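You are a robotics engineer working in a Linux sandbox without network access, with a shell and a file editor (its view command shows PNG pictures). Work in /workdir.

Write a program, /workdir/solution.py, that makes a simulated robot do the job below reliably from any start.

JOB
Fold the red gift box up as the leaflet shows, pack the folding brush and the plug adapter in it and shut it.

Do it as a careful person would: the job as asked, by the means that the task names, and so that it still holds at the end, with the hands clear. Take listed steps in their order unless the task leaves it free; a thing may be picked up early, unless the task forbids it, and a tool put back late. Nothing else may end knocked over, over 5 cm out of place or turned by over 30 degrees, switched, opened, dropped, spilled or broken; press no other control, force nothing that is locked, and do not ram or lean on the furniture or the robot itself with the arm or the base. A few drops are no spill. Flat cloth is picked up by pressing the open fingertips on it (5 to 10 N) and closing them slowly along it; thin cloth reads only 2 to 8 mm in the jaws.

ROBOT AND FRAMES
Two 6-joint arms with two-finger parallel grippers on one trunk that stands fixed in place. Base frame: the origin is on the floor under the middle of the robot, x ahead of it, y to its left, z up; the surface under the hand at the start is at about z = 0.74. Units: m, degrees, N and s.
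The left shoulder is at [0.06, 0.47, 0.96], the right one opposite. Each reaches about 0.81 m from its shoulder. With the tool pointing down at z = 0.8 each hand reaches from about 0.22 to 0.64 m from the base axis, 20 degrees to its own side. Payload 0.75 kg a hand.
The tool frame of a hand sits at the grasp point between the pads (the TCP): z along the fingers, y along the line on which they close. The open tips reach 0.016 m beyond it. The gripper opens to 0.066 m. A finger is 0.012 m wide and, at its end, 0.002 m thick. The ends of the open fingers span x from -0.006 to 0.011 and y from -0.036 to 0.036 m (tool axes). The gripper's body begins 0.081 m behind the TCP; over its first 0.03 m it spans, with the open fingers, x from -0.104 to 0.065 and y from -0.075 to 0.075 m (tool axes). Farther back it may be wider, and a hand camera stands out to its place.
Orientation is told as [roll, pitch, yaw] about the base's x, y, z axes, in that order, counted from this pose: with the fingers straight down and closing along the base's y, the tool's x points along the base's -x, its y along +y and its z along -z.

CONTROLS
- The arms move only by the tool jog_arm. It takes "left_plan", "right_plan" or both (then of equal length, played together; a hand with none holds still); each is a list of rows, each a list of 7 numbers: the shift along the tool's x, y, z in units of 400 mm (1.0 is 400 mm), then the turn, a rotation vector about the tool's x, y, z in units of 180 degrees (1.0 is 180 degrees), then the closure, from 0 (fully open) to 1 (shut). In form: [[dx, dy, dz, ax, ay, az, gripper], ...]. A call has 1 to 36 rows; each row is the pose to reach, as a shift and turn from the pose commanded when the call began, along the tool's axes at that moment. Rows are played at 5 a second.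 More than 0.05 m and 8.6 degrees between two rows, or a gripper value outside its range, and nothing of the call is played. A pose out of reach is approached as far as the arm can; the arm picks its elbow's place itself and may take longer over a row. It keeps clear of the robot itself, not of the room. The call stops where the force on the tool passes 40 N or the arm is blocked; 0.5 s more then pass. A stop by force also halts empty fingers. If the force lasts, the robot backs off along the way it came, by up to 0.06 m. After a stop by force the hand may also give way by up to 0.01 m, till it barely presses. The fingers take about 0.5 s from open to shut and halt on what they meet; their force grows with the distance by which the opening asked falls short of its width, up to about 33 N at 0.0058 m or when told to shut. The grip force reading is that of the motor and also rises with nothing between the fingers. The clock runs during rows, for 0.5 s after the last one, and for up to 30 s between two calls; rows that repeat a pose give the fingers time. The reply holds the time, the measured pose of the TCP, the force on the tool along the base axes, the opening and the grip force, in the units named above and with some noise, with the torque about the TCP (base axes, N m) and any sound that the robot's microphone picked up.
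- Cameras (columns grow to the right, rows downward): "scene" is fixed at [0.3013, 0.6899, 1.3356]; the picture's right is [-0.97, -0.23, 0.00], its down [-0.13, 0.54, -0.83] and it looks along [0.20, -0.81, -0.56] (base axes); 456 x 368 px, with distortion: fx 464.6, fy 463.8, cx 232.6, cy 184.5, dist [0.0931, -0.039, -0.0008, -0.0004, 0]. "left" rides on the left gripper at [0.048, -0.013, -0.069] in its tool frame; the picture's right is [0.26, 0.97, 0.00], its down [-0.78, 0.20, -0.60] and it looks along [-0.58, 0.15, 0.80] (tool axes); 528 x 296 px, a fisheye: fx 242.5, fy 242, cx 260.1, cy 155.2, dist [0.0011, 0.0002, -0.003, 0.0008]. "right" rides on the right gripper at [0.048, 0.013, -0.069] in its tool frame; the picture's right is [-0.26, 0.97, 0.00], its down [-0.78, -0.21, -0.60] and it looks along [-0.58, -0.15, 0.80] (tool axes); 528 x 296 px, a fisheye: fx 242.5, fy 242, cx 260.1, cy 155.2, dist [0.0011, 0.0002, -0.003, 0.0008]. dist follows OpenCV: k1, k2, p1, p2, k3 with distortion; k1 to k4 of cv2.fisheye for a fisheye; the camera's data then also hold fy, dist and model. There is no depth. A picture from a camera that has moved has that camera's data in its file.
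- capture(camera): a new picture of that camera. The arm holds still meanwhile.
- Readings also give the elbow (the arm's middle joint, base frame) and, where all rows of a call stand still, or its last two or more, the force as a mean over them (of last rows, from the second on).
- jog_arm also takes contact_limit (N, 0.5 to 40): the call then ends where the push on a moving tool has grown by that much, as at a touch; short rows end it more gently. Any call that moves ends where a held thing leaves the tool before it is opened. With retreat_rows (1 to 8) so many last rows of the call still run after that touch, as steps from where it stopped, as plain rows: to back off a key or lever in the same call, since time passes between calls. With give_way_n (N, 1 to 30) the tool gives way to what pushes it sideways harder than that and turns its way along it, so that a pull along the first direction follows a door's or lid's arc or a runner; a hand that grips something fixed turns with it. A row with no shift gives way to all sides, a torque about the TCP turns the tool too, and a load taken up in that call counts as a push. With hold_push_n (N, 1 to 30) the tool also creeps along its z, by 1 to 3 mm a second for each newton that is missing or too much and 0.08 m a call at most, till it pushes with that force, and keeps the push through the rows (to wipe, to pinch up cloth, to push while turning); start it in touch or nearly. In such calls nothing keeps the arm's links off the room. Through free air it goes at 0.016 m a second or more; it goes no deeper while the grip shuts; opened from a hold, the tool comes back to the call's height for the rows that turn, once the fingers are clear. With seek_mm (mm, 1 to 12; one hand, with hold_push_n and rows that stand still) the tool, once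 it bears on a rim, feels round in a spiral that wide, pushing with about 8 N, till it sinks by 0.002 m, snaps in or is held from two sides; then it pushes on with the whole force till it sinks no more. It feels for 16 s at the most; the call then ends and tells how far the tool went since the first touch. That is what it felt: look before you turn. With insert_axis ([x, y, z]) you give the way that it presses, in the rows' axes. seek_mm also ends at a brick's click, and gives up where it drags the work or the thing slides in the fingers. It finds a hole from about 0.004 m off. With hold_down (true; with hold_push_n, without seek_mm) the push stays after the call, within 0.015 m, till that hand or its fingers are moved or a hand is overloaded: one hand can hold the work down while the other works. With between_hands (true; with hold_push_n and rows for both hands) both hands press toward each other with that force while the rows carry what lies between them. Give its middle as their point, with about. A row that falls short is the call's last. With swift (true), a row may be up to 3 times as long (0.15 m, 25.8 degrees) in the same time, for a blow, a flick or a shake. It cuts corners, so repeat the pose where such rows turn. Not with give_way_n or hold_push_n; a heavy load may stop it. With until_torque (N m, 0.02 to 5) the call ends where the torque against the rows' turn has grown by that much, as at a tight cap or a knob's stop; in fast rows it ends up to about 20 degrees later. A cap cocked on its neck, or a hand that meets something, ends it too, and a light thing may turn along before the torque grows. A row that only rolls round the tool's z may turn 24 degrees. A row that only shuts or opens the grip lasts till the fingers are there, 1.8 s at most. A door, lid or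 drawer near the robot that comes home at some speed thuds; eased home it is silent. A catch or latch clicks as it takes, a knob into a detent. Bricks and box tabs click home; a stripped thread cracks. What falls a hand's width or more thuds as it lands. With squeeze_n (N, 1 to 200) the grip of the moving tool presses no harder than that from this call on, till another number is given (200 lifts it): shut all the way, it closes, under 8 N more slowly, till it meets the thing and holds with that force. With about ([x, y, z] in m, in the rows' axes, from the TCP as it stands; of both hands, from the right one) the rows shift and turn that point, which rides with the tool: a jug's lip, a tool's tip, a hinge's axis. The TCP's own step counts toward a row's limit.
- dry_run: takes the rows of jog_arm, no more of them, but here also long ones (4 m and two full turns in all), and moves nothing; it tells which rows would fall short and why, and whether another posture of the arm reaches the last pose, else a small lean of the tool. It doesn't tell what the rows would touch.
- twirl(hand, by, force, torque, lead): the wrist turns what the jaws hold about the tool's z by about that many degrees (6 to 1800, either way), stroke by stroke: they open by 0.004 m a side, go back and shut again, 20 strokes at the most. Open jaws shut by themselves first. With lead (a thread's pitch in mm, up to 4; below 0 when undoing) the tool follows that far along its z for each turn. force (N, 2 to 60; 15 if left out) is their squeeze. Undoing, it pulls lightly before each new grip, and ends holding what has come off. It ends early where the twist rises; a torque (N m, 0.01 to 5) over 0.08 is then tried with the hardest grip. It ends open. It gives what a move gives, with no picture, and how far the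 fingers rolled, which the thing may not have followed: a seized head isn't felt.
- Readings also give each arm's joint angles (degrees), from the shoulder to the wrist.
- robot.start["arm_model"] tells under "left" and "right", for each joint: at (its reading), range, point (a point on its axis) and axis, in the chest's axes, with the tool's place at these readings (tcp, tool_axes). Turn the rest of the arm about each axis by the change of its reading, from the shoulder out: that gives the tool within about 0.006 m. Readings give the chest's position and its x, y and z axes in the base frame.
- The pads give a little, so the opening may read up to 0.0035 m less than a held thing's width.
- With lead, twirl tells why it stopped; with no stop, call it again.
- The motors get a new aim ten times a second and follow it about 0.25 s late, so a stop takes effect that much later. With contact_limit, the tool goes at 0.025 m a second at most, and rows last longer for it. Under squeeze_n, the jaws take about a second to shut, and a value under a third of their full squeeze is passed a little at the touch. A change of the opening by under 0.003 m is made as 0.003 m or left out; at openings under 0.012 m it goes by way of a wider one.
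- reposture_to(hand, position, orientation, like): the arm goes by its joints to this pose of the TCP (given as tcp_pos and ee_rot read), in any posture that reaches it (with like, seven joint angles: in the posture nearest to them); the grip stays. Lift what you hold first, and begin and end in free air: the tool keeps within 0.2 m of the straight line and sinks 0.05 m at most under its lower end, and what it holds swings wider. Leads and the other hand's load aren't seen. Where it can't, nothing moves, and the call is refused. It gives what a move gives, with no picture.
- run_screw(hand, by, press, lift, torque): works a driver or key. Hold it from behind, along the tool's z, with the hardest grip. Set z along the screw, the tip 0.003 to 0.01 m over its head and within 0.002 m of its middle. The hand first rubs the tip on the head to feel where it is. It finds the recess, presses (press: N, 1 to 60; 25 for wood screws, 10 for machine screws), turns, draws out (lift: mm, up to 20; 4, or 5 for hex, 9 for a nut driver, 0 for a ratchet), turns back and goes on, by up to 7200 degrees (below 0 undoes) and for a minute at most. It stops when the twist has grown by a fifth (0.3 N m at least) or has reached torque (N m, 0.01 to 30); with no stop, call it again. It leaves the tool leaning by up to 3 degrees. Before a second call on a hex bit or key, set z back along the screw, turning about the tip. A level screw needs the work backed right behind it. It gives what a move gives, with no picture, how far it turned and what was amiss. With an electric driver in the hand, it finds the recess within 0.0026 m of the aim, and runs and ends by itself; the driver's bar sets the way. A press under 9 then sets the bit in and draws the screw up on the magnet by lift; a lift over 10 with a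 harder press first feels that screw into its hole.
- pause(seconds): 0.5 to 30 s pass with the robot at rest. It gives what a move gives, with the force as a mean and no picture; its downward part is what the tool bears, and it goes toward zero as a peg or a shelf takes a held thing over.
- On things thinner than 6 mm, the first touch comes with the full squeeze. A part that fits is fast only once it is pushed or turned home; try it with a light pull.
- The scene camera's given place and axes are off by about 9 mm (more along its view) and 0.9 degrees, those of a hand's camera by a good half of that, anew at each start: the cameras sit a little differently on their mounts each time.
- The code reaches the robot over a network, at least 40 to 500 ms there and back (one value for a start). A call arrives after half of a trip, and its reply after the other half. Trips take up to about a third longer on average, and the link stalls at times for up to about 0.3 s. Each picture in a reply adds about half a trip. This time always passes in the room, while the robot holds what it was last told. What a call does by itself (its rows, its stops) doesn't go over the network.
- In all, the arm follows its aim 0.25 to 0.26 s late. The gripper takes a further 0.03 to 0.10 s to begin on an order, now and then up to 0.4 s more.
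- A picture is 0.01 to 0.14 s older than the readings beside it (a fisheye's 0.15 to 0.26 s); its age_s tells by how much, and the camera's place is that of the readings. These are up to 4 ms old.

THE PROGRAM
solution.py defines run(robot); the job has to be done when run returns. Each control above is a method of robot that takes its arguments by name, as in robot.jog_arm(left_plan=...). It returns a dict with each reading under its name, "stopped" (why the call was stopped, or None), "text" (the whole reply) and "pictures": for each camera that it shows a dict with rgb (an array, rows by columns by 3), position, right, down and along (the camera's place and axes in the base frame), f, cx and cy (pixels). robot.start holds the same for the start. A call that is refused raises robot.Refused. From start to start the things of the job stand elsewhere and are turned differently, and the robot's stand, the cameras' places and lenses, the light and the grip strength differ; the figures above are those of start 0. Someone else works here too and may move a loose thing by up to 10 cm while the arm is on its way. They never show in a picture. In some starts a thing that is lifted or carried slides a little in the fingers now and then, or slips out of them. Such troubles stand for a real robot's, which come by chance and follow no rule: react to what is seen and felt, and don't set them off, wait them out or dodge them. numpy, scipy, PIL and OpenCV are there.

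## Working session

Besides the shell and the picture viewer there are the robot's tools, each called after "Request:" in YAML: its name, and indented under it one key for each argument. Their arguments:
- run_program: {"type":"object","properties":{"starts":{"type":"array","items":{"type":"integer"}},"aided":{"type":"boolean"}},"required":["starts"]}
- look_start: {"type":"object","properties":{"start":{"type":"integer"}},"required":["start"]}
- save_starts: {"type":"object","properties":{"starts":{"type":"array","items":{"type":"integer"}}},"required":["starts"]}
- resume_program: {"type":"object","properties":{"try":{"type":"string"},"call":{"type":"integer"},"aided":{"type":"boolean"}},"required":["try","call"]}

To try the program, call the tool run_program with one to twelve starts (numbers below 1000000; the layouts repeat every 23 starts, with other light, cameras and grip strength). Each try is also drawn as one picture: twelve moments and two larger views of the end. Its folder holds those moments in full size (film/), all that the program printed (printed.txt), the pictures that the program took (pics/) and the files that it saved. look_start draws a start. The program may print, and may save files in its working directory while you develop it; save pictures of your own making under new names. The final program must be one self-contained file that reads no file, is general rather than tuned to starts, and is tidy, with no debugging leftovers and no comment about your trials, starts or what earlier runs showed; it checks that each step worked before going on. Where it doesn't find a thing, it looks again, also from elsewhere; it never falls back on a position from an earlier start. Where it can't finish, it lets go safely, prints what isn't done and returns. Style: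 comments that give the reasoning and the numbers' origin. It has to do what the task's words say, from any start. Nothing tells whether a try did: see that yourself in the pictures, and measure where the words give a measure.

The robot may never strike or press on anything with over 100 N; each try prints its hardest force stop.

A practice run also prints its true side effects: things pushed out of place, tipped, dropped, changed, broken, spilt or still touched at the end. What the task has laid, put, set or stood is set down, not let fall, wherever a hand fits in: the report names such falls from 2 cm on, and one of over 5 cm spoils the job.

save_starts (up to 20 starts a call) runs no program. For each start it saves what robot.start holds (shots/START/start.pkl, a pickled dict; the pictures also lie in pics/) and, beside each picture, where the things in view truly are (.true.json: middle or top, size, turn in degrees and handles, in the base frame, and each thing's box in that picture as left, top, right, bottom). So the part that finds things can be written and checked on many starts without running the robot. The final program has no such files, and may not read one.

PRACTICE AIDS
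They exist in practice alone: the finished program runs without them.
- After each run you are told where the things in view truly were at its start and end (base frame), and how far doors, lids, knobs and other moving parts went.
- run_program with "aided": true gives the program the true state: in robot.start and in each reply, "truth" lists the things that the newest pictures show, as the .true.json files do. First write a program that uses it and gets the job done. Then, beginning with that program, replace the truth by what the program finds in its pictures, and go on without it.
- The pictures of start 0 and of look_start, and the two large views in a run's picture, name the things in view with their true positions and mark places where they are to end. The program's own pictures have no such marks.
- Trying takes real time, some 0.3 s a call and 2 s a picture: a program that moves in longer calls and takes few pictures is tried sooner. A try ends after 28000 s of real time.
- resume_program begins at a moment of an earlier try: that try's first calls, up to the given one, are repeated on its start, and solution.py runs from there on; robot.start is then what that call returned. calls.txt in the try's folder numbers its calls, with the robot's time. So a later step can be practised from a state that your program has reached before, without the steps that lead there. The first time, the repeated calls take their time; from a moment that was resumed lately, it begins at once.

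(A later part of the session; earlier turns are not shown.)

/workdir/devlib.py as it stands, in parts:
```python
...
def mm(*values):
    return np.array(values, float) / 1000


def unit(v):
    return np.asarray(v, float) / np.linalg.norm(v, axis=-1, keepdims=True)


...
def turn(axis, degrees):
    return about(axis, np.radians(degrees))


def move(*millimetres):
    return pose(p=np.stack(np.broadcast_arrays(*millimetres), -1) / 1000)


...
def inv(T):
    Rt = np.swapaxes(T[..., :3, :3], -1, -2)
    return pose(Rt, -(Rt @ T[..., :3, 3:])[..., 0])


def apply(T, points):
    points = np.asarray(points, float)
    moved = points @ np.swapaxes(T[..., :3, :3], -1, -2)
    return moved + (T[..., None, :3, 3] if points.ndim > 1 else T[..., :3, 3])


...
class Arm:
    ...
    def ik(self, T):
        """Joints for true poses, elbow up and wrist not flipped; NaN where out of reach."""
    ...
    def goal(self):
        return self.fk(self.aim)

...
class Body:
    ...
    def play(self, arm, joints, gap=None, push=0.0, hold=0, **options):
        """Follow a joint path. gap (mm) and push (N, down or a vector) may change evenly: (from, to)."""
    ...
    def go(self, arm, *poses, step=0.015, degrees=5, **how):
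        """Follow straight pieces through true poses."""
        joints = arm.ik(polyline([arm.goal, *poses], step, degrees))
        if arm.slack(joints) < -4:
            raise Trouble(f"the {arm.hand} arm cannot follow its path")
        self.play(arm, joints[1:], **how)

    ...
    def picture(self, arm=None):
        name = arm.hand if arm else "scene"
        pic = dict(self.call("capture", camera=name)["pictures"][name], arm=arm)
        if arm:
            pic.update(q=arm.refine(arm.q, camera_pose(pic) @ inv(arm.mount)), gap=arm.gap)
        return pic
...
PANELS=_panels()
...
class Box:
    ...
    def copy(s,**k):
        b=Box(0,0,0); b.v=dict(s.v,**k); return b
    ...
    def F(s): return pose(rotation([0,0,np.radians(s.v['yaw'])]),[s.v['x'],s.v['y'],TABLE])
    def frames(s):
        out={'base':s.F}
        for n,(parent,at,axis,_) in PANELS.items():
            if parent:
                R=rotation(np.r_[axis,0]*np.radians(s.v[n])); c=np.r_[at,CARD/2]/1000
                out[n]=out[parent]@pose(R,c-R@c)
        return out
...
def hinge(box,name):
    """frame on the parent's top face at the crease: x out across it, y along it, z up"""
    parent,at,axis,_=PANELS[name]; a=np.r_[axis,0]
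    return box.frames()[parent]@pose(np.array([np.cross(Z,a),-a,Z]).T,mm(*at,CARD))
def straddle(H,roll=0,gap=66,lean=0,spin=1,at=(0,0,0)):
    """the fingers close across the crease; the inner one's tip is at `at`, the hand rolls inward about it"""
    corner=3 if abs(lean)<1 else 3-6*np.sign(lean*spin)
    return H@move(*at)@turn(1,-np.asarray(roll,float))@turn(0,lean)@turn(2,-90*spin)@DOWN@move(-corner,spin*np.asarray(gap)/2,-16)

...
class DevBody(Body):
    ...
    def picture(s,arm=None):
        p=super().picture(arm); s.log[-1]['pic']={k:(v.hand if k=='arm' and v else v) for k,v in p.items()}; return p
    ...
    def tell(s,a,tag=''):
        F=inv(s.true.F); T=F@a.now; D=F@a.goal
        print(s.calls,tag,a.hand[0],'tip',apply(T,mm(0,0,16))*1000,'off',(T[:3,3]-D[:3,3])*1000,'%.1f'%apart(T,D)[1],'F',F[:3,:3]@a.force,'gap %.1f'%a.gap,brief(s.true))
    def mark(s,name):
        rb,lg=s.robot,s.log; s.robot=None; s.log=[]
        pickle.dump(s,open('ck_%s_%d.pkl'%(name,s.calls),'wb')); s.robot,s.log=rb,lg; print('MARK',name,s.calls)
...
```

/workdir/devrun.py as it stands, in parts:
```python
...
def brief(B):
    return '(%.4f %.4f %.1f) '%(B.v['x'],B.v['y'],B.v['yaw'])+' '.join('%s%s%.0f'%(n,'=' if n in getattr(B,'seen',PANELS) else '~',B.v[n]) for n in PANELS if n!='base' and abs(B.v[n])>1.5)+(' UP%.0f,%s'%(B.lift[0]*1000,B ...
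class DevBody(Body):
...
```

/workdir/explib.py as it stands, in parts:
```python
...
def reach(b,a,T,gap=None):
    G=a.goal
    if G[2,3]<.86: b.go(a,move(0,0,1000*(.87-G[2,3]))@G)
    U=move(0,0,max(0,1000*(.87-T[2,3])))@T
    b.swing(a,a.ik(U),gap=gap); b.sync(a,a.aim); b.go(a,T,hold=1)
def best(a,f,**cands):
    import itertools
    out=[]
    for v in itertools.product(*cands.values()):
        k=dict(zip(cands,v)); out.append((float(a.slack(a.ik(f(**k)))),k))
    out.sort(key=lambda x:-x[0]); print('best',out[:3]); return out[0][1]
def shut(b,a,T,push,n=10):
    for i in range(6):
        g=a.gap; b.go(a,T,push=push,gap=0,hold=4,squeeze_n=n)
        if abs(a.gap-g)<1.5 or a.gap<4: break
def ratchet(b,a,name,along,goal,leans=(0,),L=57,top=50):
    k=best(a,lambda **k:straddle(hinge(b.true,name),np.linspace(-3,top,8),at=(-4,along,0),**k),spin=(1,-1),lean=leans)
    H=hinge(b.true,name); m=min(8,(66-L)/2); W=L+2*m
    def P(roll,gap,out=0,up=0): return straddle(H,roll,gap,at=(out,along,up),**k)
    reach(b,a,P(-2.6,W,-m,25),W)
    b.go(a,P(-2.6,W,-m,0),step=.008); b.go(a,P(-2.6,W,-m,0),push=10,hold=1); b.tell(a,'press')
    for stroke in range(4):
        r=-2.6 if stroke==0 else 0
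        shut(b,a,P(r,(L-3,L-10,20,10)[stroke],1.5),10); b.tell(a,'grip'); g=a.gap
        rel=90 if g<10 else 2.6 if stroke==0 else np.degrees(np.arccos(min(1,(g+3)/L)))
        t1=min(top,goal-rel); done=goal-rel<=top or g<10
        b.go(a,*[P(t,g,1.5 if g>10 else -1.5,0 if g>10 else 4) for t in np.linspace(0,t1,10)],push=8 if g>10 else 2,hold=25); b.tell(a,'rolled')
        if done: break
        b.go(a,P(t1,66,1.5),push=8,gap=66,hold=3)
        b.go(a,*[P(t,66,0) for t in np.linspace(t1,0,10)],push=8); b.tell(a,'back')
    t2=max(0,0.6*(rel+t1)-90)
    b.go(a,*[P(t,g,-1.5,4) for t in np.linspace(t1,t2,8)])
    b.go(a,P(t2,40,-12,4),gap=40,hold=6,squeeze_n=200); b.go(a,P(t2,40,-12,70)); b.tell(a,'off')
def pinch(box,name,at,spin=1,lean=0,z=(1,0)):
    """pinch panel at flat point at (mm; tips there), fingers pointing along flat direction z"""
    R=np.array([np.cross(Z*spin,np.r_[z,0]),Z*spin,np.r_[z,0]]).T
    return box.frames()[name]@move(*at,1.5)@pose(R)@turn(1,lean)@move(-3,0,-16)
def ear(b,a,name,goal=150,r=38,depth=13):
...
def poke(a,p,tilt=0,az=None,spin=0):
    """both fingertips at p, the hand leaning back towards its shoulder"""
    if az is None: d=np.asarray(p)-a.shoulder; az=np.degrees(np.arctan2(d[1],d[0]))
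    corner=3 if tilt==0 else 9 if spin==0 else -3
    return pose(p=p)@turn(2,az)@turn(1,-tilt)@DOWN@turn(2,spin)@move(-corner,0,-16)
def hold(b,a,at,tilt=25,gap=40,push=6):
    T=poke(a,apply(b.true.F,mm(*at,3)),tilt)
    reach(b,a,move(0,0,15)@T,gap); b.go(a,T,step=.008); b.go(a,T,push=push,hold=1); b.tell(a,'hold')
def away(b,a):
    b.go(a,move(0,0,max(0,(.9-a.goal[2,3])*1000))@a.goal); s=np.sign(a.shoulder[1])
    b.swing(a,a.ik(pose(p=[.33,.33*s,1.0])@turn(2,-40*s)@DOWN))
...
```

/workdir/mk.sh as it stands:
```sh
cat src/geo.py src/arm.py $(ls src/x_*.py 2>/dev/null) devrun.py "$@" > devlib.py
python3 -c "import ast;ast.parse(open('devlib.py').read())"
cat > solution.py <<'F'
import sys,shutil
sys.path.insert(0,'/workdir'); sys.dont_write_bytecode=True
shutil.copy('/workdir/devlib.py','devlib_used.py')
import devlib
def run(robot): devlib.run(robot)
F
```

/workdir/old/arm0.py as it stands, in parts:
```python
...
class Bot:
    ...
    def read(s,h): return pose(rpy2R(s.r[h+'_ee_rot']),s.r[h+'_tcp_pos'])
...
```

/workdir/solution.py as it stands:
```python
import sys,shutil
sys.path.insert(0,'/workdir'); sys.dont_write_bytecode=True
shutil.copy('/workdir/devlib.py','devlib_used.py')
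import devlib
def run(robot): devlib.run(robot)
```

View /workdir/v/a.png

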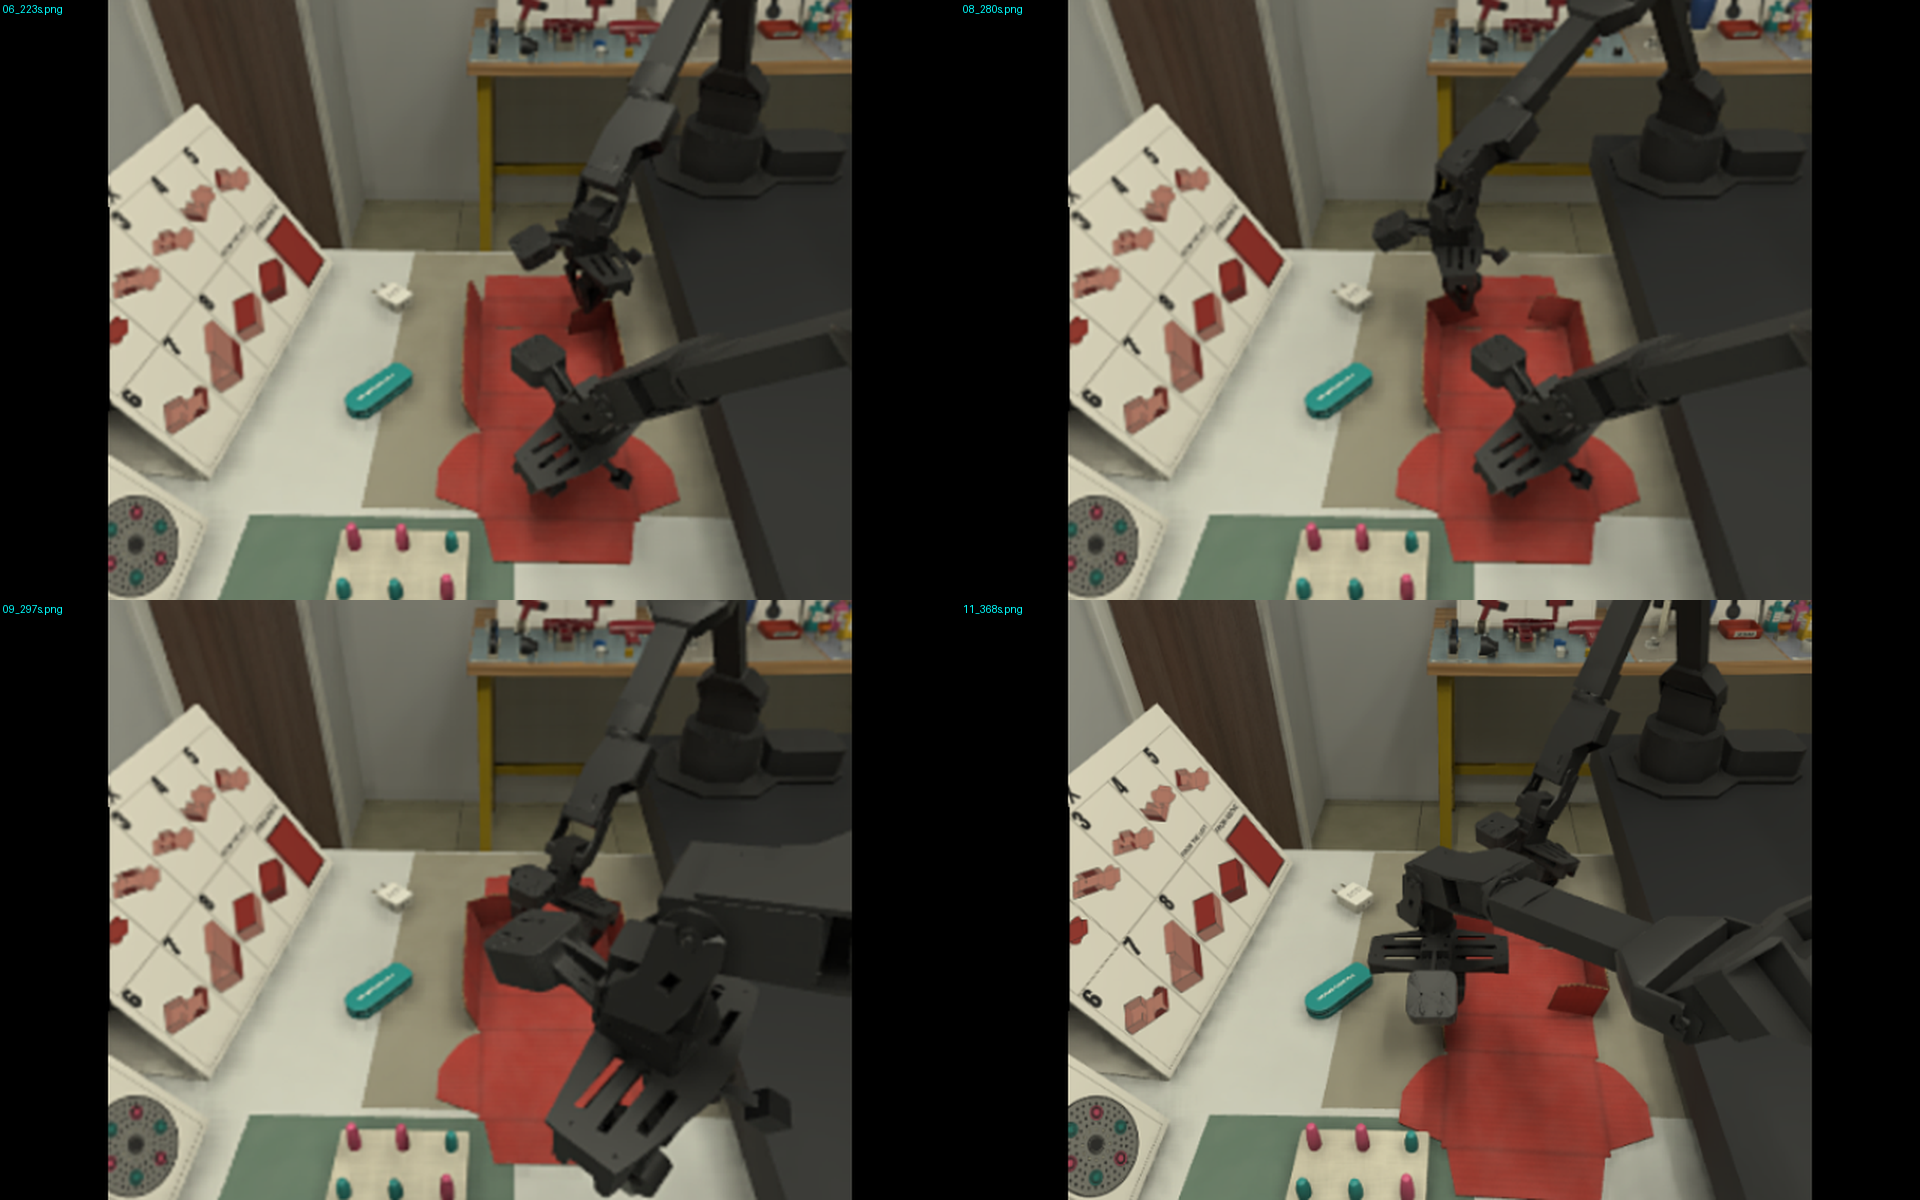

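```bash
cd /workdir; cp runs/020_start8/ck_earsF_118.pkl resume.pkl
cat >> explib.py <<'E'
def drag(b,a,at,goal,tilt=0,az=None):
    B=b.true; T0=poke(a,apply(B.F,mm(*at,3)),tilt,az); G=inv(B.F)@T0
    reach(b,a,move(0,0,15)@T0,66); b.go(a,T0,step=.008); b.go(a,T0,push=6,hold=1)
    T1=B.copy(x=goal[0],y=goal[1],yaw=goal[2]).F@G
    b.go(a,T1,push=unit(T1[:3,3]-T0[:3,3])*3-6*Z,step=.012,degrees=3); b.tell(a,'dragged'); b.go(a,move(0,0,20)@T1)
E
cat > exp2.py <<'E'
def body(b,resumed):
    L,R=b.arms
    drag(b,R,(0,0),(.35,-.06,0),15); b.picture(R)
    hold(b,R,(0,-150),20)
    ear(b,L,'earBL'); b.picture(L); away(b,L)
    drag(b,R,(0,0),(.29,-.03,0),15); b.picture(R)
    hold(b,R,(0,-150),20)
    ear(b,L,'earBR'); b.picture(L); away(b,L)
    drag(b,R,(0,0),(.33,-.08,0),15); b.picture(R); b.picture(); b.tell(R)
    b.mark('earsB')
E
sh mk.sh explib.py exp2.py; head -3 runs/020_start8/calls.txt; sed -n 116,120p runs/020_start8/calls.txt | cut -c1-150
```

```text
1 0.9 s reposture_to
2 1.9 s reposture_to
3 4.9 s jog_arm
116 282.1 s capture
117 285.0 s jog_arm
118 287.4 s jog_arm
119 288.9 s jog_arm
120 291.3 s jog_arm
```

Request:
resume_program:
  try: "020_start8"
  call: 118
  aided: true

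```text
start 8: the program ran to its end; ended at 435 s after 72 calls; force stops 0; side effects: none; picture: runs/021_start8/film.png
truly, at the start (base frame, m): red gift box middle [0.355, -0.144, 0.741], turned 2.0 degrees; folding brush middle [0.575, -0.019, 0.75], turned 47.0 degrees; red gift box inside top [0.355, -0.142, 0.743], turned 2.0 degrees; plug adapter middle [0.59, -0.214, 0.751], turned -128.0 degrees; red gift box lid middle [0.348, 0.041, 0.741], turned to -0.0 degrees (shut 90.0, open 0.0); red gift box back wall middle [0.352, -0.049, 0.741], turned to -0.0 degrees (shut 90.0, open 0.0); red gift box lid flap middle [0.344, 0.126, 0.741], turned to -0.0 degrees (shut 90.0, open 0.0); red gift box right lid wing middle [0.456, 0.049, 0.741], turned to 0.0 degrees (shut 90.0, open 0.0); red gift box left lid wing middle [0.24, 0.04, 0.741], turned to 0.0 degrees (shut 90.0, open 0.0); red gift box right back ear middle [0.472, -0.047, 0.741], turned to 0.0 degrees (shut 90.0, open 0.0); red gift box left back ear middle [0.232, -0.056, 0.741], turned to 0.0 degrees (shut 90.0, open 0.0); short finger middle [0.465, 0.195, 0.76], turned -90.0 degrees; red gift box inner wall middle [0.362, -0.302, 0.741], turned to -0.0 degrees (shut 90.0, open 0.0); red gift box wall top middle [0.361, -0.271, 0.741], turned to -0.0 degrees (shut 90.0, open 0.0); red gift box front wall middle [0.359, -0.239, 0.741], turned to -0.0 degrees (shut 90.0, open 0.0); red gift box right side middle [0.475, -0.139, 0.741], turned to -0.0 degrees (shut 90.0, open 0.0)
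truly, at the end (base frame, m): red gift box middle [0.331, -0.08, 0.742], turned 1.0 degrees; folding brush middle [0.577, -0.019, 0.75], turned 49.0 degrees; red gift box inside top [0.331, -0.078, 0.743], turned 1.0 degrees; plug adapter middle [0.59, -0.214, 0.751], turned -128.0 degrees; red gift box right back ear middle [0.404, -0.014, 0.778], turned to 87.8 degrees (shut 90.0, open 0.0); red gift box right front ear middle [0.407, -0.143, 0.778], turned to 87.4 degrees (shut 90.0, open 0.0); red gift box left back ear middle [0.26, -0.017, 0.776], turned to 87.2 degrees (shut 90.0, open 0.0); red gift box right side middle [0.433, -0.077, 0.768], turned to 69.6 degrees (shut 90.0, open 0.0); red gift box left front ear middle [0.263, -0.146, 0.776], turned to 86.7 degrees (shut 90.0, open 0.0); red gift box back wall middle [0.329, 0.015, 0.742], turned to -0.0 degrees (shut 90.0, open 0.0); red gift box left side middle [0.233, -0.082, 0.769], turned to 75.8 degrees (shut 90.0, open 0.0); red gift box front wall middle [0.334, -0.175, 0.742], turned to 0.0 degrees (shut 90.0, open 0.0); red gift box wall top middle [0.334, -0.207, 0.742], turned to -0.2 degrees (shut 90.0, open 0.0); red gift box inner wall middle [0.335, -0.238, 0.742], turned to 0.2 degrees (shut 90.0, open 0.0); red gift box lid middle [0.327, 0.105, 0.741], turned to 0.0 degrees (shut 90.0, open 0.0); red gift box right lid wing middle [0.435, 0.111, 0.742], turned to 0.7 degrees (shut 90.0, open 0.0)
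truly, parts that move: red gift box lid turns from 90 (shut) to 0 (open) degrees: -0 at the start, -0 to 1 on the way, 0 at the end; red gift box back wall turns from 90 (shut) to 0 (open) degrees: -0 at the start, -1.5 to 1 on the way, -0 at the end; red gift box lid flap turns from 90 (shut) to 0 (open) degrees: -0 at the start, -0 to 0.1 on the way, 0.1 at the end; red gift box right lid wing turns from 90 (shut) to 0 (open) degrees: 0 at the start, 0 to 0.8 on the way, 0.7 at the end; red gift box left lid wing turns from 90 (shut) to 0 (open) degrees: 0 at the start, 0 to 0.9 on the way, 0.8 at the end; red gift box right back ear turns from 90 (shut) to 0 (open) degrees: 0 at the start, -1.5 to 150.5 on the way, 87.8 at the end; red gift box left back ear turns from 90 (shut) to 0 (open) degrees: 0 at the start, -1.5 to 149.9 on the way, 87.2 at the end; red gift box inner wall turns from 90 (shut) to 0 (open) degrees: -0 at the start, -0 to 1.4 on the way, 0.2 at the end
.0615 0.4) sideR=69 earFR=88 sideL=88 earFL=87 earBL=109
143 turned l tip [-70.4  28.3  42.2] off [ 1.6  0.4 -2. ] 0.4 F [-0.5  3.2  1.7] gap 2.6 (0.3499 -0.0616 0.4) sideR=69 earFR=88 sideL=90 earFL=87 earBL=150
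144 back l tip [-51.1  63.4  43.8] off [ 0.3  0.1 -1.1] 0.4 F [ 3.3 -8.2 -2.5] gap 2.6 (0.3498 -0.0616 0.4) sideR=69 earFR=88 sideL=88 earFL=87 earBL=91
146 off l tip [-50.8  63.5  79.3] off [ 0.6  0.1 -0.6] 0.2 F [-1.   0.  -3.1] gap 19.7 (0.3498 -0.0616 0.4) sideR=69 earFR=88 sideL=77 earFL=87 earBL=88
156 dragged r tip [-13.4  16.9   6.3] off [-11.1   2.5   1. ] 1.0 F [ 0.3 -1.2  2.8] gap 65.8 (0.2969 -0.0375 -1.5) sideR=69 earFR=88 sideL=76 earFL=87 earBL=88
164 hold r tip [   4.8 -144.5    6.8] off [ 0.2 -0.1  0.7] 0.2 F [ 1.4 -1.   8.3] gap 40.1 (0.2968 -0.0364 -1.5) sideR=69 earFR=88 sideL=76 earFL=87 earBL=88
best [(21.48508676174753, {'spin': -1}), (-99.0, {'spin': 1})]
168 around l tip [105.3  95.5  41.3] off [-1.2 -2.8  0.5] 0.4 F [ 0.5 -0.9  1.9] gap 25.7 (0.2966 -0.0364 -1.5) sideR=69 earFR=88 sideL=76 earFL=87 earBL~88
169 pinched l tip [101.9  96.4  39.9] off [-4.3 -2.1 -0.8] 0.6 F [0.  0.1 3.8] gap 3.8 (0.2968 -0.0364 -1.6) sideR=79 earFR=88 sideL~76 earFL=87 earBL=88
170 up l tip [93.6 95.9 42.3] off [-0.4 -1.4 -1.1] 0.3 F [ 8.2 -8.1 -3.3] gap 2.6 (0.2958 -0.0358 -1.4) sideR=88 earFR=88 sideL~76 earFL=87 earBL=88 UP1,0
171 turned l tip [66.8 80.6 43.7] off [ 1.4  1.2 -0.8] 0.3 F [-3.8  7.5  1. ] gap 2.6 (0.2948 -0.0356 -0.9) sideR=87 earFR=88 earBR=59 sideL=76 earFL=87 earBL=88
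172 turned l tip [63.9 53.4 42.6] off [ 1.3  3.4 -2.1] 0.4 F [-5.6  9.4  1. ] gap 2.6 (0.2948 -0.0356 -0.9) sideR=87 earFR=88 earBR=109 sideL=76 earFL=87 earBL=88
174 turned l tip [79.5 35.  42.2] off [ 2.   3.5 -1.9] 0.5 F [-5.   7.2  1.8] gap 2.6 (0.2951 -0.0356 -0.9) sideR=86 earFR=88 earBR=150 sideL=76 earFL=87 earBL=88
175 back l tip [62.4 63.2 43.4] off [ 2.   1.1 -1.3] 0.6 F [ 5.2 -7.9 -2.1] gap 2.6 (0.2950 -0.0357 -1.0) sideR=86 earFR=88 earBR=91 sideL=76 earFL=87 earBL=88
177 off l tip [61.9 62.6 79.9] off [1.7 0.7 0.2] 0.3 F [-0.2 -0.4 -3. ] gap 19.7 (0.2951 -0.0357 -1.0) sideR=70 earFR=88 earBR=88 sideL=76 earFL=87 earBL=88
187 dragged r tip [7.1 2.3 6. ] off [ 3.8 -4.3  0.7] 0.8 F [1.3 6.6 2.4] gap 66.0 (0.3308 -0.0790 1.2) sideR=70 earFR=87 earBR=88 sideL=76 earFL=87 earBL=87
190  r tip [ 6.5  2.5 23.4] off [ 3.5 -4.8 -1.9] 0.5 F [ 1.8  1.3 -4. ] gap 66.0 (0.3312 -0.0797 1.3) sideR=70 earFR=87 earBR=88 sideL=76 earFL=87 earBL=87
MARK earsB 190
```

```bash
cd /workdir; cp runs/021_start8/ck_earsB_190.pkl resume.pkl
cat > exp2.py <<'E'
def raise_front(b,a,depth=22):
    B=b.true; i0=B.v['inner']; r0=B.v['rim']; f0=B.v['front']
    def P(t,spin): return pinch(B.copy(front=f0+(92-f0)*t,inner=i0+(35-i0)*t,rim=r0*(1-t)),'inner',(0,-187+depth),spin,z=(0,1))
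    k=best(a,lambda spin:np.array([P(t,spin) for t in np.linspace(0,1,10)]),spin=(1,-1))
    T=P(0,**k); reach(b,a,T@move(0,0,-35),26); b.go(a,T,step=.008); shut(b,a,T,0,8); b.tell(a,'pinched')
    b.go(a,*[P(t,**k) for t in np.linspace(0,.5,8)]); b.tell(a,'half')
    b.go(a,*[P(t,**k) for t in np.linspace(.5,1,8)],hold=25); b.tell(a,'up'); b.picture()
    b.go(a,*[P(t,**k) for t in np.linspace(1,.6,8)]); b.tell(a,'back')
    b.go(a,a.goal,gap=45,hold=5,squeeze_n=200); b.go(a,a.goal@move(0,0,-45)); b.tell(a,'off')
def body(b,resumed):
    L,R=b.arms
    b.go(R,move(0,0,100)@R.goal)
    ratchet(b,R,'inner',0,138,L=56.5); b.picture(R); b.mark('inner')
    hold(b,L,(0,190),20)
    raise_front(b,R); b.picture(R); b.picture(); b.mark('front')
E
sh mk.sh explib.py exp2.py
```

```text
(no output)
```

Request:
resume_program:
  try: "021_start8"
  call: 190
  aided: true

```text
start 8: the program ran to its end; ended at 548 s after 46 calls; force stops 0; side effects: gift box lid is still touched; picture: runs/022_start8/film.png
truly, at the start (base frame, m): red gift box middle [0.355, -0.144, 0.741], turned 2.0 degrees; folding brush middle [0.575, -0.019, 0.75], turned 47.0 degrees; red gift box inside top [0.355, -0.142, 0.743], turned 2.0 degrees; plug adapter middle [0.59, -0.214, 0.751], turned -128.0 degrees; red gift box lid middle [0.348, 0.041, 0.741], turned to -0.0 degrees (shut 90.0, open 0.0); red gift box back wall middle [0.352, -0.049, 0.741], turned to -0.0 degrees (shut 90.0, open 0.0); red gift box lid flap middle [0.344, 0.126, 0.741], turned to -0.0 degrees (shut 90.0, open 0.0); red gift box right lid wing middle [0.456, 0.049, 0.741], turned to 0.0 degrees (shut 90.0, open 0.0); red gift box left lid wing middle [0.24, 0.04, 0.741], turned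 to 0.0 degrees (shut 90.0, open 0.0); red gift box right back ear middle [0.472, -0.047, 0.741], turned to 0.0 degrees (shut 90.0, open 0.0); red gift box left back ear middle [0.232, -0.056, 0.741], turned to 0.0 degrees (shut 90.0, open 0.0); short finger middle [0.465, 0.195, 0.76], turned -90.0 degrees; red gift box inner wall middle [0.362, -0.302, 0.741], turned to -0.0 degrees (shut 90.0, open 0.0); red gift box wall top middle [0.361, -0.271, 0.741], turned to -0.0 degrees (shut 90.0, open 0.0); red gift box front wall middle [0.359, -0.239, 0.741], turned to -0.0 degrees (shut 90.0, open 0.0); red gift box right side middle [0.475, -0.139, 0.741], turned to -0.0 degrees (shut 90.0, open 0.0)
truly, at the end (base frame, m): red gift box middle [0.336, -0.078, 0.742], turned 1.0 degrees; folding brush middle [0.577, -0.019, 0.75], turned 49.0 degrees; red gift box inside top [0.336, -0.076, 0.743], turned 1.0 degrees; plug adapter middle [0.59, -0.214, 0.751], turned -128.0 degrees; red gift box lid middle [0.333, 0.107, 0.741], turned to 0.1 degrees (shut 90.0, open 0.0); red gift box inner wall middle [0.338, -0.186, 0.811], turned to 42.5 degrees (shut 90.0, open 0.0); red gift box lid flap middle [0.331, 0.193, 0.741], turned to 0.1 degrees (shut 90.0, open 0.0); red gift box back wall middle [0.334, 0.017, 0.742], turned to -0.1 degrees (shut 90.0, open 0.0); red gift box left lid wing middle [0.225, 0.108, 0.742], turned to 0.7 degrees (shut 90.0, open 0.0); red gift box right lid wing middle [0.441, 0.112, 0.742], turned to 0.6 degrees (shut 90.0, open 0.0); red gift box wall top middle [0.338, -0.19, 0.781], turned to 19.9 degrees (shut 90.0, open 0.0); red gift box front wall middle [0.337, -0.167, 0.76], turned to 39.8 degrees (shut 90.0, open 0.0);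 red gift box right front ear middle [0.411, -0.141, 0.778], turned to 87.2 degrees (shut 90.0, open 0.0); red gift box left front ear middle [0.267, -0.144, 0.776], turned to 86.5 degrees (shut 90.0, open 0.0); red gift box left back ear middle [0.265, -0.015, 0.776], turned to 86.9 degrees (shut 90.0, open 0.0); red gift box right back ear middle [0.409, -0.012, 0.779], turned to 87.4 degrees (shut 90.0, open 0.0)
truly, parts that move: red gift box lid turns from 90 (shut) to 0 (open) degrees: -0 at the start, -0 to 2.3 on the way, 0.1 at the end; red gift box back wall turns from 90 (shut) to 0 (open) degrees: -0 at the start, -0.5 to 6.9 on the way, -0.1 at the end; red gift box lid flap turns from 90 (shut) to 0 (open) degrees: -0 at the start, -0 to 0.1 on the way, 0.1 at the end; red gift box right lid wing turns from 90 (shut) to 0 (open) degrees: 0 at the start, 0 to 0.7 on the way, 0.6 at the end; red gift box left lid wing turns from 90 (shut) to 0 (open) degrees: 0 at the start, 0 to 0.8 on the way, 0.7 at the end; red gift box right back ear turns from 90 (shut) to 0 (open) degrees: 0 at the start, -1.5 to 150.5 on the way, 87.4 at the end; red gift box left back ear turns from 90 (shut) to 0 (open) degrees: 0 at the start, -1.5 to 149.9 on the way, 86.9 at the end; red gift box inner wall turns from 90 (shut) to 0 (open) degrees: -0 at the start, -0 to 91.4 on the way, 42.5 at the end
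202 back r tip [   2.7 -165.7    3.5] off [ 0.8 -0.1  0.6] 0.2 F [3.4 2.  4.1] gap 66.0 (0.3321 -0.0777 1.4) inner=23 sideR=70 earFR=87 earBR=88 sideL=76 earFL=87 earBL=87
204 grip r tip [   2.9 -157.     3.3] off [ 1.  -1.2  0.4] 0.3 F [-4.7 -6.4 17.2] gap 49.0 (0.3322 -0.0791 1.3) inner=23 sideR=70 earFR=87 earBR=88 sideL=76 earFL=87 earBL=87
206 rolled r tip [   2.4 -146.9   23. ] off [0.7 1.8 1.4] 0.5 F [-5.6 -7.3 17.6] gap 46.8 (0.3324 -0.0787 1.4) rim=3 inner=69 sideR=70 earFR=87 earBR=88 sideL=76 earFL=86 earBL=87
208 back r tip [   1.1 -160.5    3.5] off [-0.9  2.7  0.7] 0.5 F [3.3 5.5 2.2] gap 66.0 (0.3321 -0.0800 1.4) inner=38 sideR=70 earFR=87 earBR=88 sideL=76 earFL=86 earBL=87
211 grip r tip [   0.6 -132.2    3.7] off [0.7 6.6 0.8] 0.7 F [-0.1  2.2 10.3] gap 2.4 (0.3352 -0.0827 1.0) rim=7 inner=82 sideR=70 earFR=87 earBR=87 sideL=76 earFL=86 earBL=87
213 rolled r tip [   0.3 -129.     7.9] off [1.  1.8 0.1] 0.5 F [-2.8 -4.7  5.3] gap 2.2 (0.3358 -0.0786 0.9) rim=44 inner=91 sideR=70 earFR=87 earBR=87 sideL=76 earFL=86 earBL=87
216 off r tip [   1.3 -141.2   73. ] off [ 0.6 -0.8  0.1] 0.3 F [-1.1 -0.4 -4. ] gap 40.3 (0.3348 -0.0781 0.8) rim=23 inner=53 sideR=70 earFR=87 earBR=87 sideL=76 earFL=86 earBL=87
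MARK inner 217
222 hold l tip [  4.2 182.8   6.4] off [-0.8 -0.9  0.3] 0.3 F [-0.4  0.9  9.3] gap 39.6 (0.3350 -0.0785 0.8) rim=23 inner=53 sideR~70 earFR=87 earBR=87 sideL~76 earFL=86 earBL=87
best [(23.11720320860843, {'spin': 1}), (11.50224710196169, {'spin': -1})]
228 pinched r tip [   5.3 -138.6   37.8] off [2.2 0.  0.2] 0.4 F [-2.3 -2.8  2. ] gap 2.2 (0.3350 -0.0785 0.8) rim=24 inner=54 sideR~70 earFR=87 earBR=87 sideL~76 earFL=86 earBL=87
229 half r tip [   5.4 -114.2   80.6] off [ 2.6 -8.9 -1.7] 1.3 F [-5.3 -9.6  1.6] gap 3.4 (0.3352 -0.0767 0.8) front=10 rim=30 inner=62 back=7 lid=2 sideR~70 earFR=87 earBR=87 sideL~76 earFL=86 earBL=87 UP12,9
230 up r tip [  5.2 -49.6  93.4] off [ 3.8 -4.   0.4] 0.7 F [ -4.4 -10.6   1.6] gap 7.0 (0.3363 -0.0766 1.0) front=74 rim=23 inner=44 back=5 sideR=70 earFR=87 earBR~87 sideL=76 earFL=86 earBL~87 UP5,5
232 back r tip [  4.9 -94.5  88.2] off [ 3.2 -1.6  0.5] 0.4 F [ 5.7  5.2 -1.7] gap 3.4 (0.3361 -0.0780 1.0) front=48 rim=20 inner=43 back=2 sideR~70 earFR=87 earBR=87 sideL~76 earFL=86 earBL=87 UP1,2
234 off r tip [  1.8 -79.9 130.6] off [-0.   0.1 -0.2] 0.2 F [ 0.1 -0.2 -3.8] gap 45.1 (0.3361 -0.0782 1.0) front=40 rim=20 inner=42 sideR~70 earFR=87 earBR=87 sideL~76 earFL=86 earBL=87
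MARK front 236
```

```bash
cd /workdir; cut -c1-230 runs/022_start8/printed.txt | sed 's/ear[FB][LR][=~][0-9]* \?//g' | head -20
```

```text
best [(23.53942192502123, {'spin': -1, 'lean': 0}), (22.938369740052963, {'spin': 1, 'lean': 0})]
196 press r tip [   2.6 -156.9    2.2] off [-0.5  1.8  0.9] 0.4 F [ 1.4  1.3 16. ] gap 65.5 (0.3312 -0.0797 1.3) sideR=70 sideL=76 
198 grip r tip [   2.4 -155.9    1.9] off [-0.2  0.3  0.2] 0.4 F [ 1.7  0.2 12.1] gap 61.4 (0.3316 -0.0822 1.3) sideR=70 sideL=76 
200 rolled r tip [   2.  -149.8   25.4] off [-0.1  3.  -0.8] 0.8 F [-4.4 -5.6 13.6] gap 51.6 (0.3318 -0.0786 1.4) rim=6 inner=46 sideR=70 sideL=76 
202 back r tip [   2.7 -165.7    3.5] off [ 0.8 -0.1  0.6] 0.2 F [3.4 2.  4.1] gap 66.0 (0.3321 -0.0777 1.4) inner=23 sideR=70 sideL=76 
204 grip r tip [   2.9 -157.     3.3] off [ 1.  -1.2  0.4] 0.3 F [-4.7 -6.4 17.2] gap 49.0 (0.3322 -0.0791 1.3) inner=23 sideR=70 sideL=76 
206 rolled r tip [   2.4 -146.9   23. ] off [0.7 1.8 1.4] 0.5 F [-5.6 -7.3 17.6] gap 46.8 (0.3324 -0.0787 1.4) rim=3 inner=69 sideR=70 sideL=76 
208 back r tip [   1.1 -160.5    3.5] off [-0.9  2.7  0.7] 0.5 F [3.3 5.5 2.2] gap 66.0 (0.3321 -0.0800 1.4) inner=38 sideR=70 sideL=76 
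211 grip r tip [   0.6 -132.2    3.7] off [0.7 6.6 0.8] 0.7 F [-0.1  2.2 10.3] gap 2.4 (0.3352 -0.0827 1.0) rim=7 inner=82 sideR=70 sideL=76 
213 rolled r tip [   0.3 -129.     7.9] off [1.  1.8 0.1] 0.5 F [-2.8 -4.7  5.3] gap 2.2 (0.3358 -0.0786 0.9) rim=44 inner=91 sideR=70 sideL=76 
216 off r tip [   1.3 -141.2   73. ] off [ 0.6 -0.8  0.1] 0.3 F [-1.1 -0.4 -4. ] gap 40.3 (0.3348 -0.0781 0.8) rim=23 inner=53 sideR=70 sideL=76 
MARK inner 217
222 hold l tip [  4.2 182.8   6.4] off [-0.8 -0.9  0.3] 0.3 F [-0.4  0.9  9.3] gap 39.6 (0.3350 -0.0785 0.8) rim=23 inner=53 sideR~70 sideL~76 
best [(23.11720320860843, {'spin': 1}), (11.50224710196169, {'spin': -1})]
228 pinched r tip [   5.3 -138.6   37.8] off [2.2 0.  0.2] 0.4 F [-2.3 -2.8  2. ] gap 2.2 (0.3350 -0.0785 0.8) rim=24 inner=54 sideR~70 sideL~76 
229 half r tip [   5.4 -114.2   80.6] off [ 2.6 -8.9 -1.7] 1.3 F [-5.3 -9.6  1.6] gap 3.4 (0.3352 -0.0767 0.8) front=10 rim=30 inner=62 back=7 lid=2 sideR~70 sideL~76 UP12,9
230 up r tip [  5.2 -49.6  93.4] off [ 3.8 -4.   0.4] 0.7 F [ -4.4 -10.6   1.6] gap 7.0 (0.3363 -0.0766 1.0) front=74 rim=23 inner=44 back=5 sideR=70 sideL=76 UP5,5
232 back r tip [  4.9 -94.5  88.2] off [ 3.2 -1.6  0.5] 0.4 F [ 5.7  5.2 -1.7] gap 3.4 (0.3361 -0.0780 1.0) front=48 rim=20 inner=43 back=2 sideR~70 sideL~76 UP1,2
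234 off r tip [  1.8 -79.9 130.6] off [-0.   0.1 -0.2] 0.2 F [ 0.1 -0.2 -3.8] gap 45.1 (0.3361 -0.0782 1.0) front=40 rim=20 inner=42 sideR~70 sideL~76 
MARK front 236
```

```bash
cd /workdir; cp runs/022_start8/ck_inner_217.pkl resume.pkl
python3 - <<'E'
s=open('devrun.py').read()
s=s.replace("for n in PANELS if n!='base' and abs(B.v[n])>1.5)","for n in PANELS if n!='base' and abs(B.v[n])>1.5 and not(n[:3] in('ear','sid') and abs(B.v[n]-88.5)<2.6))")
open('devrun.py','w').write(s)
E
cat > exp2.py <<'E'
def cup(B,keys,spin,n=6):
    out=[];gaps=[]
    for k0,k1 in zip(keys,keys[1:]):
        for t in np.linspace(0,1,n+1)[1:]:
            f,r,i,rho,g=np.array(k0)*(1-t)+np.array(k1)*t
            p=apply(inv(B.F)@B.copy(front=f,rim=r,inner=i).frames()['inner'],mm(0,-130.5-44,0))*1000
            H=B.F@move(*p)@turn(2,-90)
            out.append(straddle(H,-rho,g,spin=spin)); gaps.append(g)
    return np.array(out),np.array(gaps)
def body(b,resumed):
    L,R=b.arms
    hold(b,L,(0,15),30,gap=20,push=8)
    B=b.true
    keys=[(0,B.v['rim']-8,B.v['inner']-8,42,40),(0,B.v['rim'],B.v['inner'],42,40),(45,30,60,40,60),(75,40,65,30,58),(90,50,70,10,49),(90,75,85,0,26),(90,90,90,0,13)]
    k=best(R,lambda spin:cup(B,keys,spin)[0],spin=(1,-1))
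    T,g=cup(B,keys[:1]*2,**k); reach(b,R,move(0,-10,0)@T[0],g[0])
    for j in range(len(keys)-1):
        T,g=cup(B,keys[j:j+2],n=10,**k); b.play(R,R.ik(T),gap=g,hold=2); b.tell(R,str(keys[j+1]))
        if j==2: b.picture(); b.picture(R); away(b,L)
    b.picture(R)
    shut(b,R,R.goal,0,20); b.tell(R,'squeezed')
    b.go(R,R.goal,gap=25,hold=4,squeeze_n=200); b.go(R,move(0,0,110)@R.goal); b.tell(R,'off'); b.picture(R); b.picture(); b.mark('rolled')
E
sh mk.sh explib.py exp2.py
```

```text
(no output)
```

Request:
resume_program:
  try: "022_start8"
  call: 217
  aided: true

```text
start 8: the program ran to its end; ended at 570 s after 26 calls; force stops 0; side effects: none; picture: runs/023_start8/film.png
truly, at the start (base frame, m): red gift box middle [0.355, -0.144, 0.741], turned 2.0 degrees; folding brush middle [0.575, -0.019, 0.75], turned 47.0 degrees; red gift box inside top [0.355, -0.142, 0.743], turned 2.0 degrees; plug adapter middle [0.59, -0.214, 0.751], turned -128.0 degrees; red gift box lid middle [0.348, 0.041, 0.741], turned to -0.0 degrees (shut 90.0, open 0.0); red gift box back wall middle [0.352, -0.049, 0.741], turned to -0.0 degrees (shut 90.0, open 0.0); red gift box lid flap middle [0.344, 0.126, 0.741], turned to -0.0 degrees (shut 90.0, open 0.0); red gift box right lid wing middle [0.456, 0.049, 0.741], turned to 0.0 degrees (shut 90.0, open 0.0); red gift box left lid wing middle [0.24, 0.04, 0.741], turned to 0.0 degrees (shut 90.0, open 0.0); red gift box right back ear middle [0.472, -0.047, 0.741], turned to 0.0 degrees (shut 90.0, open 0.0); red gift box left back ear middle [0.232, -0.056, 0.741], turned to 0.0 degrees (shut 90.0, open 0.0); short finger middle [0.465, 0.195, 0.76], turned -90.0 degrees; red gift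 box inner wall middle [0.362, -0.302, 0.741], turned to -0.0 degrees (shut 90.0, open 0.0); red gift box wall top middle [0.361, -0.271, 0.741], turned to -0.0 degrees (shut 90.0, open 0.0); red gift box front wall middle [0.359, -0.239, 0.741], turned to -0.0 degrees (shut 90.0, open 0.0); red gift box right side middle [0.475, -0.139, 0.741], turned to -0.0 degrees (shut 90.0, open 0.0)
truly, at the end (base frame, m): red gift box middle [0.332, -0.052, 0.742], turned 0.0 degrees; folding brush middle [0.577, -0.019, 0.75], turned 49.0 degrees; red gift box inside top [0.332, -0.05, 0.743], turned 0.0 degrees; plug adapter middle [0.59, -0.214, 0.751], turned -128.0 degrees; red gift box inner wall middle [0.333, -0.176, 0.773], turned to 77.1 degrees (shut 90.0, open 0.0); red gift box right front ear middle [0.406, -0.116, 0.778], turned to 87.1 degrees (shut 90.0, open 0.0); red gift box left front ear middle [0.262, -0.117, 0.776], turned to 86.4 degrees (shut 90.0, open 0.0); red gift box front wall middle [0.332, -0.147, 0.742], turned to 0.8 degrees (shut 90.0, open 0.0); red gift box wall top middle [0.333, -0.179, 0.744], turned to 22.8 degrees (shut 90.0, open 0.0); red gift box right side middle [0.434, -0.052, 0.768], turned to 69.5 degrees (shut 90.0, open 0.0); red gift box left side middle [0.234, -0.052, 0.769], turned to 75.7 degrees (shut 90.0, open 0.0); red gift box right back ear middle [0.406, 0.013, 0.779], turned to 87.2 degrees (shut 90.0, open 0.0); red gift box left back ear middle [0.262, 0.013, 0.776], turned to 86.8 degrees (shut 90.0, open 0.0); red gift box back wall middle [0.332, 0.044, 0.742], turned to -0.0 degrees (shut 90.0, open 0.0); red gift box lid flap middle [0.332, 0.219, 0.742], turned to 0.0 degrees (shut 90.0, open 0.0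); long finger middle [0.465, 0.245, 0.766], turned -90.0 degrees
truly, parts that move: red gift box lid turns from 90 (shut) to 0 (open) degrees: -0 at the start, -0 to -0 on the way, 0 at the end; red gift box back wall turns from 90 (shut) to 0 (open) degrees: -0 at the start, -0 to -0 on the way, -0 at the end; red gift box lid flap turns from 90 (shut) to 0 (open) degrees: -0 at the start, -0 to 0.1 on the way, 0 at the end; red gift box right lid wing turns from 90 (shut) to 0 (open) degrees: 0 at the start, 0 to 0.7 on the way, 0.6 at the end; red gift box left lid wing turns from 90 (shut) to 0 (open) degrees: 0 at the start, 0 to 0.7 on the way, 0.7 at the end; red gift box right back ear turns from 90 (shut) to 0 (open) degrees: 0 at the start, 0 to 87.8 on the way, 87.2 at the end; red gift box left back ear turns from 90 (shut) to 0 (open) degrees: 0 at the start, 0 to 87.2 on the way, 86.8 at the end; red gift box inner wall turns from 90 (shut) to 0 (open) degrees: -0 at the start, -0 to 129.5 on the way, 77.1 at the end
222 hold l tip [2.2 7.4 7.1] off [-1.3 -0.6 -0.3] 0.3 F [-2.2  3.9 11.1] gap 19.7 (0.3347 -0.0781 0.8) rim=23 inner=53 sideR=70 sideL=76
best [(20.830958979927573, {'spin': -1}), (-99.0, {'spin': 1})]
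227 (0, 22.7, 52.8, 42, 40) r tip [   3.4 -158.8   32.7] off [ 0.6 -1.5 -0.4] 0.4 F [-1.  -1.8 -3.9] gap 40.1 (0.3348 -0.0781 0.8) rim=23 inner=55 sideR=70 sideL=76
228 (45, 30, 60, 40, 60) r tip [   4.6 -103.2   60.5] off [ 1.7 -1.9 -0.9] 0.3 F [-3.1 -3.8  2.4] gap 61.2 (0.3348 -0.0782 0.8) front=2 rim=29 inner=69 sideR=70 sideL=76
229 (75, 40, 65, 30, 58) r tip [  6.2 -63.7  49.4] off [ 3.2 -4.3 -0.5] 0.6 F [-4.3 -6.8  3.1] gap 58.3 (0.3348 -0.0781 0.9) front=5 rim=41 inner=107 sideR=70 sideL=76
234 (90, 50, 70, 10, 49) r tip [  5.9 -69.6  39.7] off [ 2.1 -1.2  1.6] 0.4 F [-3.1 -4.7  3.3] gap 49.2 (0.3335 -0.0561 1.1) rim=36 inner=108 sideR=70 sideL=76
235 (90, 75, 85, 0, 26) r tip [  6.  -80.   21.8] off [1.3 1.9 2.4] 0.6 F [-3.1 -3.8  3.9] gap 24.7 (0.3327 -0.0523 0.8) rim=37 inner=123 sideR=70 sideL=76
236 (90, 90, 90, 0, 13) r tip [  5.9 -84.9  18.5] off [0.8 4.8 4. ] 0.8 F [3.9 6.  0.2] gap 14.4 (0.3326 -0.0527 0.7) rim=35 inner=129 sideR=70 sideL=76
239 squeezed r tip [  5.7 -84.4  20.6] off [1.8 4.  6.1] 1.2 F [2.2 4.5 2.6] gap 10.8 (0.3342 -0.0540 0.5) rim=32 inner=130 sideR=70 sideL=76
241 off r tip [  7.6 -92.3 123.2] off [ 1.4 -1.5 -1.3] 0.4 F [-0.6 -0.3 -3.9] gap 24.7 (0.3323 -0.0518 0.2) rim=23 inner=77 sideR=70 sideL=76
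MARK rolled 243
```

```bash
cd /workdir; cp runs/021_start8/ck_earsB_190.pkl resume.pkl
python3 - <<'E'
s=open('explib.py').read()
s=s.replace("L=57,top=50):","L=57,top=50,keep=False):").replace("        rel=90 if g<10","        if keep and g<10: return k\n        rel=90 if g<10")
s+='''def cup(B,keys,spin,n=6):
    out=[];gaps=[]
    for k0,k1 in zip(keys,keys[1:]):
        for t in np.linspace(0,1,n+1)[1:]:
            f,r,i,rho,g=np.array(k0)*(1-t)+np.array(k1)*t
            p=apply(inv(B.F)@B.copy(front=f,rim=r,inner=i).frames()['inner'],mm(0,-130.5-44,0))*1000
            H=B.F@move(*p)@turn(2,-90)
            out.append(straddle(H,-rho,g,spin=spin)); gaps.append(g)
    return np.array(out),np.array(gaps)
'''
open('explib.py','w').write(s)
E
cat > exp2.py <<'E'
def body(b,resumed):
    L,R=b.arms
    b.go(R,move(0,0,100)@R.goal)
    k=ratchet(b,R,'inner',0,200,L=56.5,keep=True)
    hold(b,L,(0,25),32,gap=20,push=8)
    B=b.true; G=R.now; H=hinge(B,'front')@move(0,0,-1.5); p=apply(inv(H),apply(G,mm(3,0,16)))
    def P(f):
        tip=apply(H@turn(1,-f),p); T=H@turn(1,-f*0.2)@inv(H)@G; T[:3,3]+=tip-apply(T,mm(3,0,16)); return T
    for f0,f1 in((0,30),(30,60),(60,92)):
        b.go(R,*[P(f) for f in np.linspace(f0,f1,8)],hold=25*(f1>90)); b.tell(R,'raised')
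    b.picture()
    b.go(R,*[P(f) for f in np.linspace(92,60,8)]); b.go(R,R.goal,gap=50,hold=5,squeeze_n=200); b.go(R,move(0,0,75)@R.goal); b.tell(R,'off'); b.mark('front')
    B=b.true
    keys=[(B.v['front']-10,B.v['rim'],B.v['inner'],28,60),(90,B.v['rim'],B.v['inner']+5,28,60),(88,30,40,28,62),(86,42,55,28,62),(90,50,70,10,50),(90,75,85,0,26),(90,90,90,0,13)]
    k=best(R,lambda spin:cup(B,keys,spin)[0],spin=(k['spin'],))
    T,g=cup(B,keys[:1]*2,**k); b.go(R,move(0,-20,45)@T[0],gap=g[0]); b.go(R,move(0,-10,0)@T[0])
    for j in range(len(keys)-1):
        T,g=cup(B,keys[j:j+2],n=10,**k); b.play(R,R.ik(T),gap=g,hold=2); b.tell(R,str(keys[j+1]))
        if j==2: b.picture(); b.picture(R); away(b,L)
    b.picture(R)
    shut(b,R,R.goal,0,20); b.tell(R,'squeezed')
    b.go(R,R.goal,gap=25,hold=4,squeeze_n=200); b.go(R,move(0,0,110)@R.goal); b.tell(R,'off'); b.picture(R); b.picture(); b.mark('rolled')
E
sh mk.sh explib.py exp2.py
```

```text
(no output)
```

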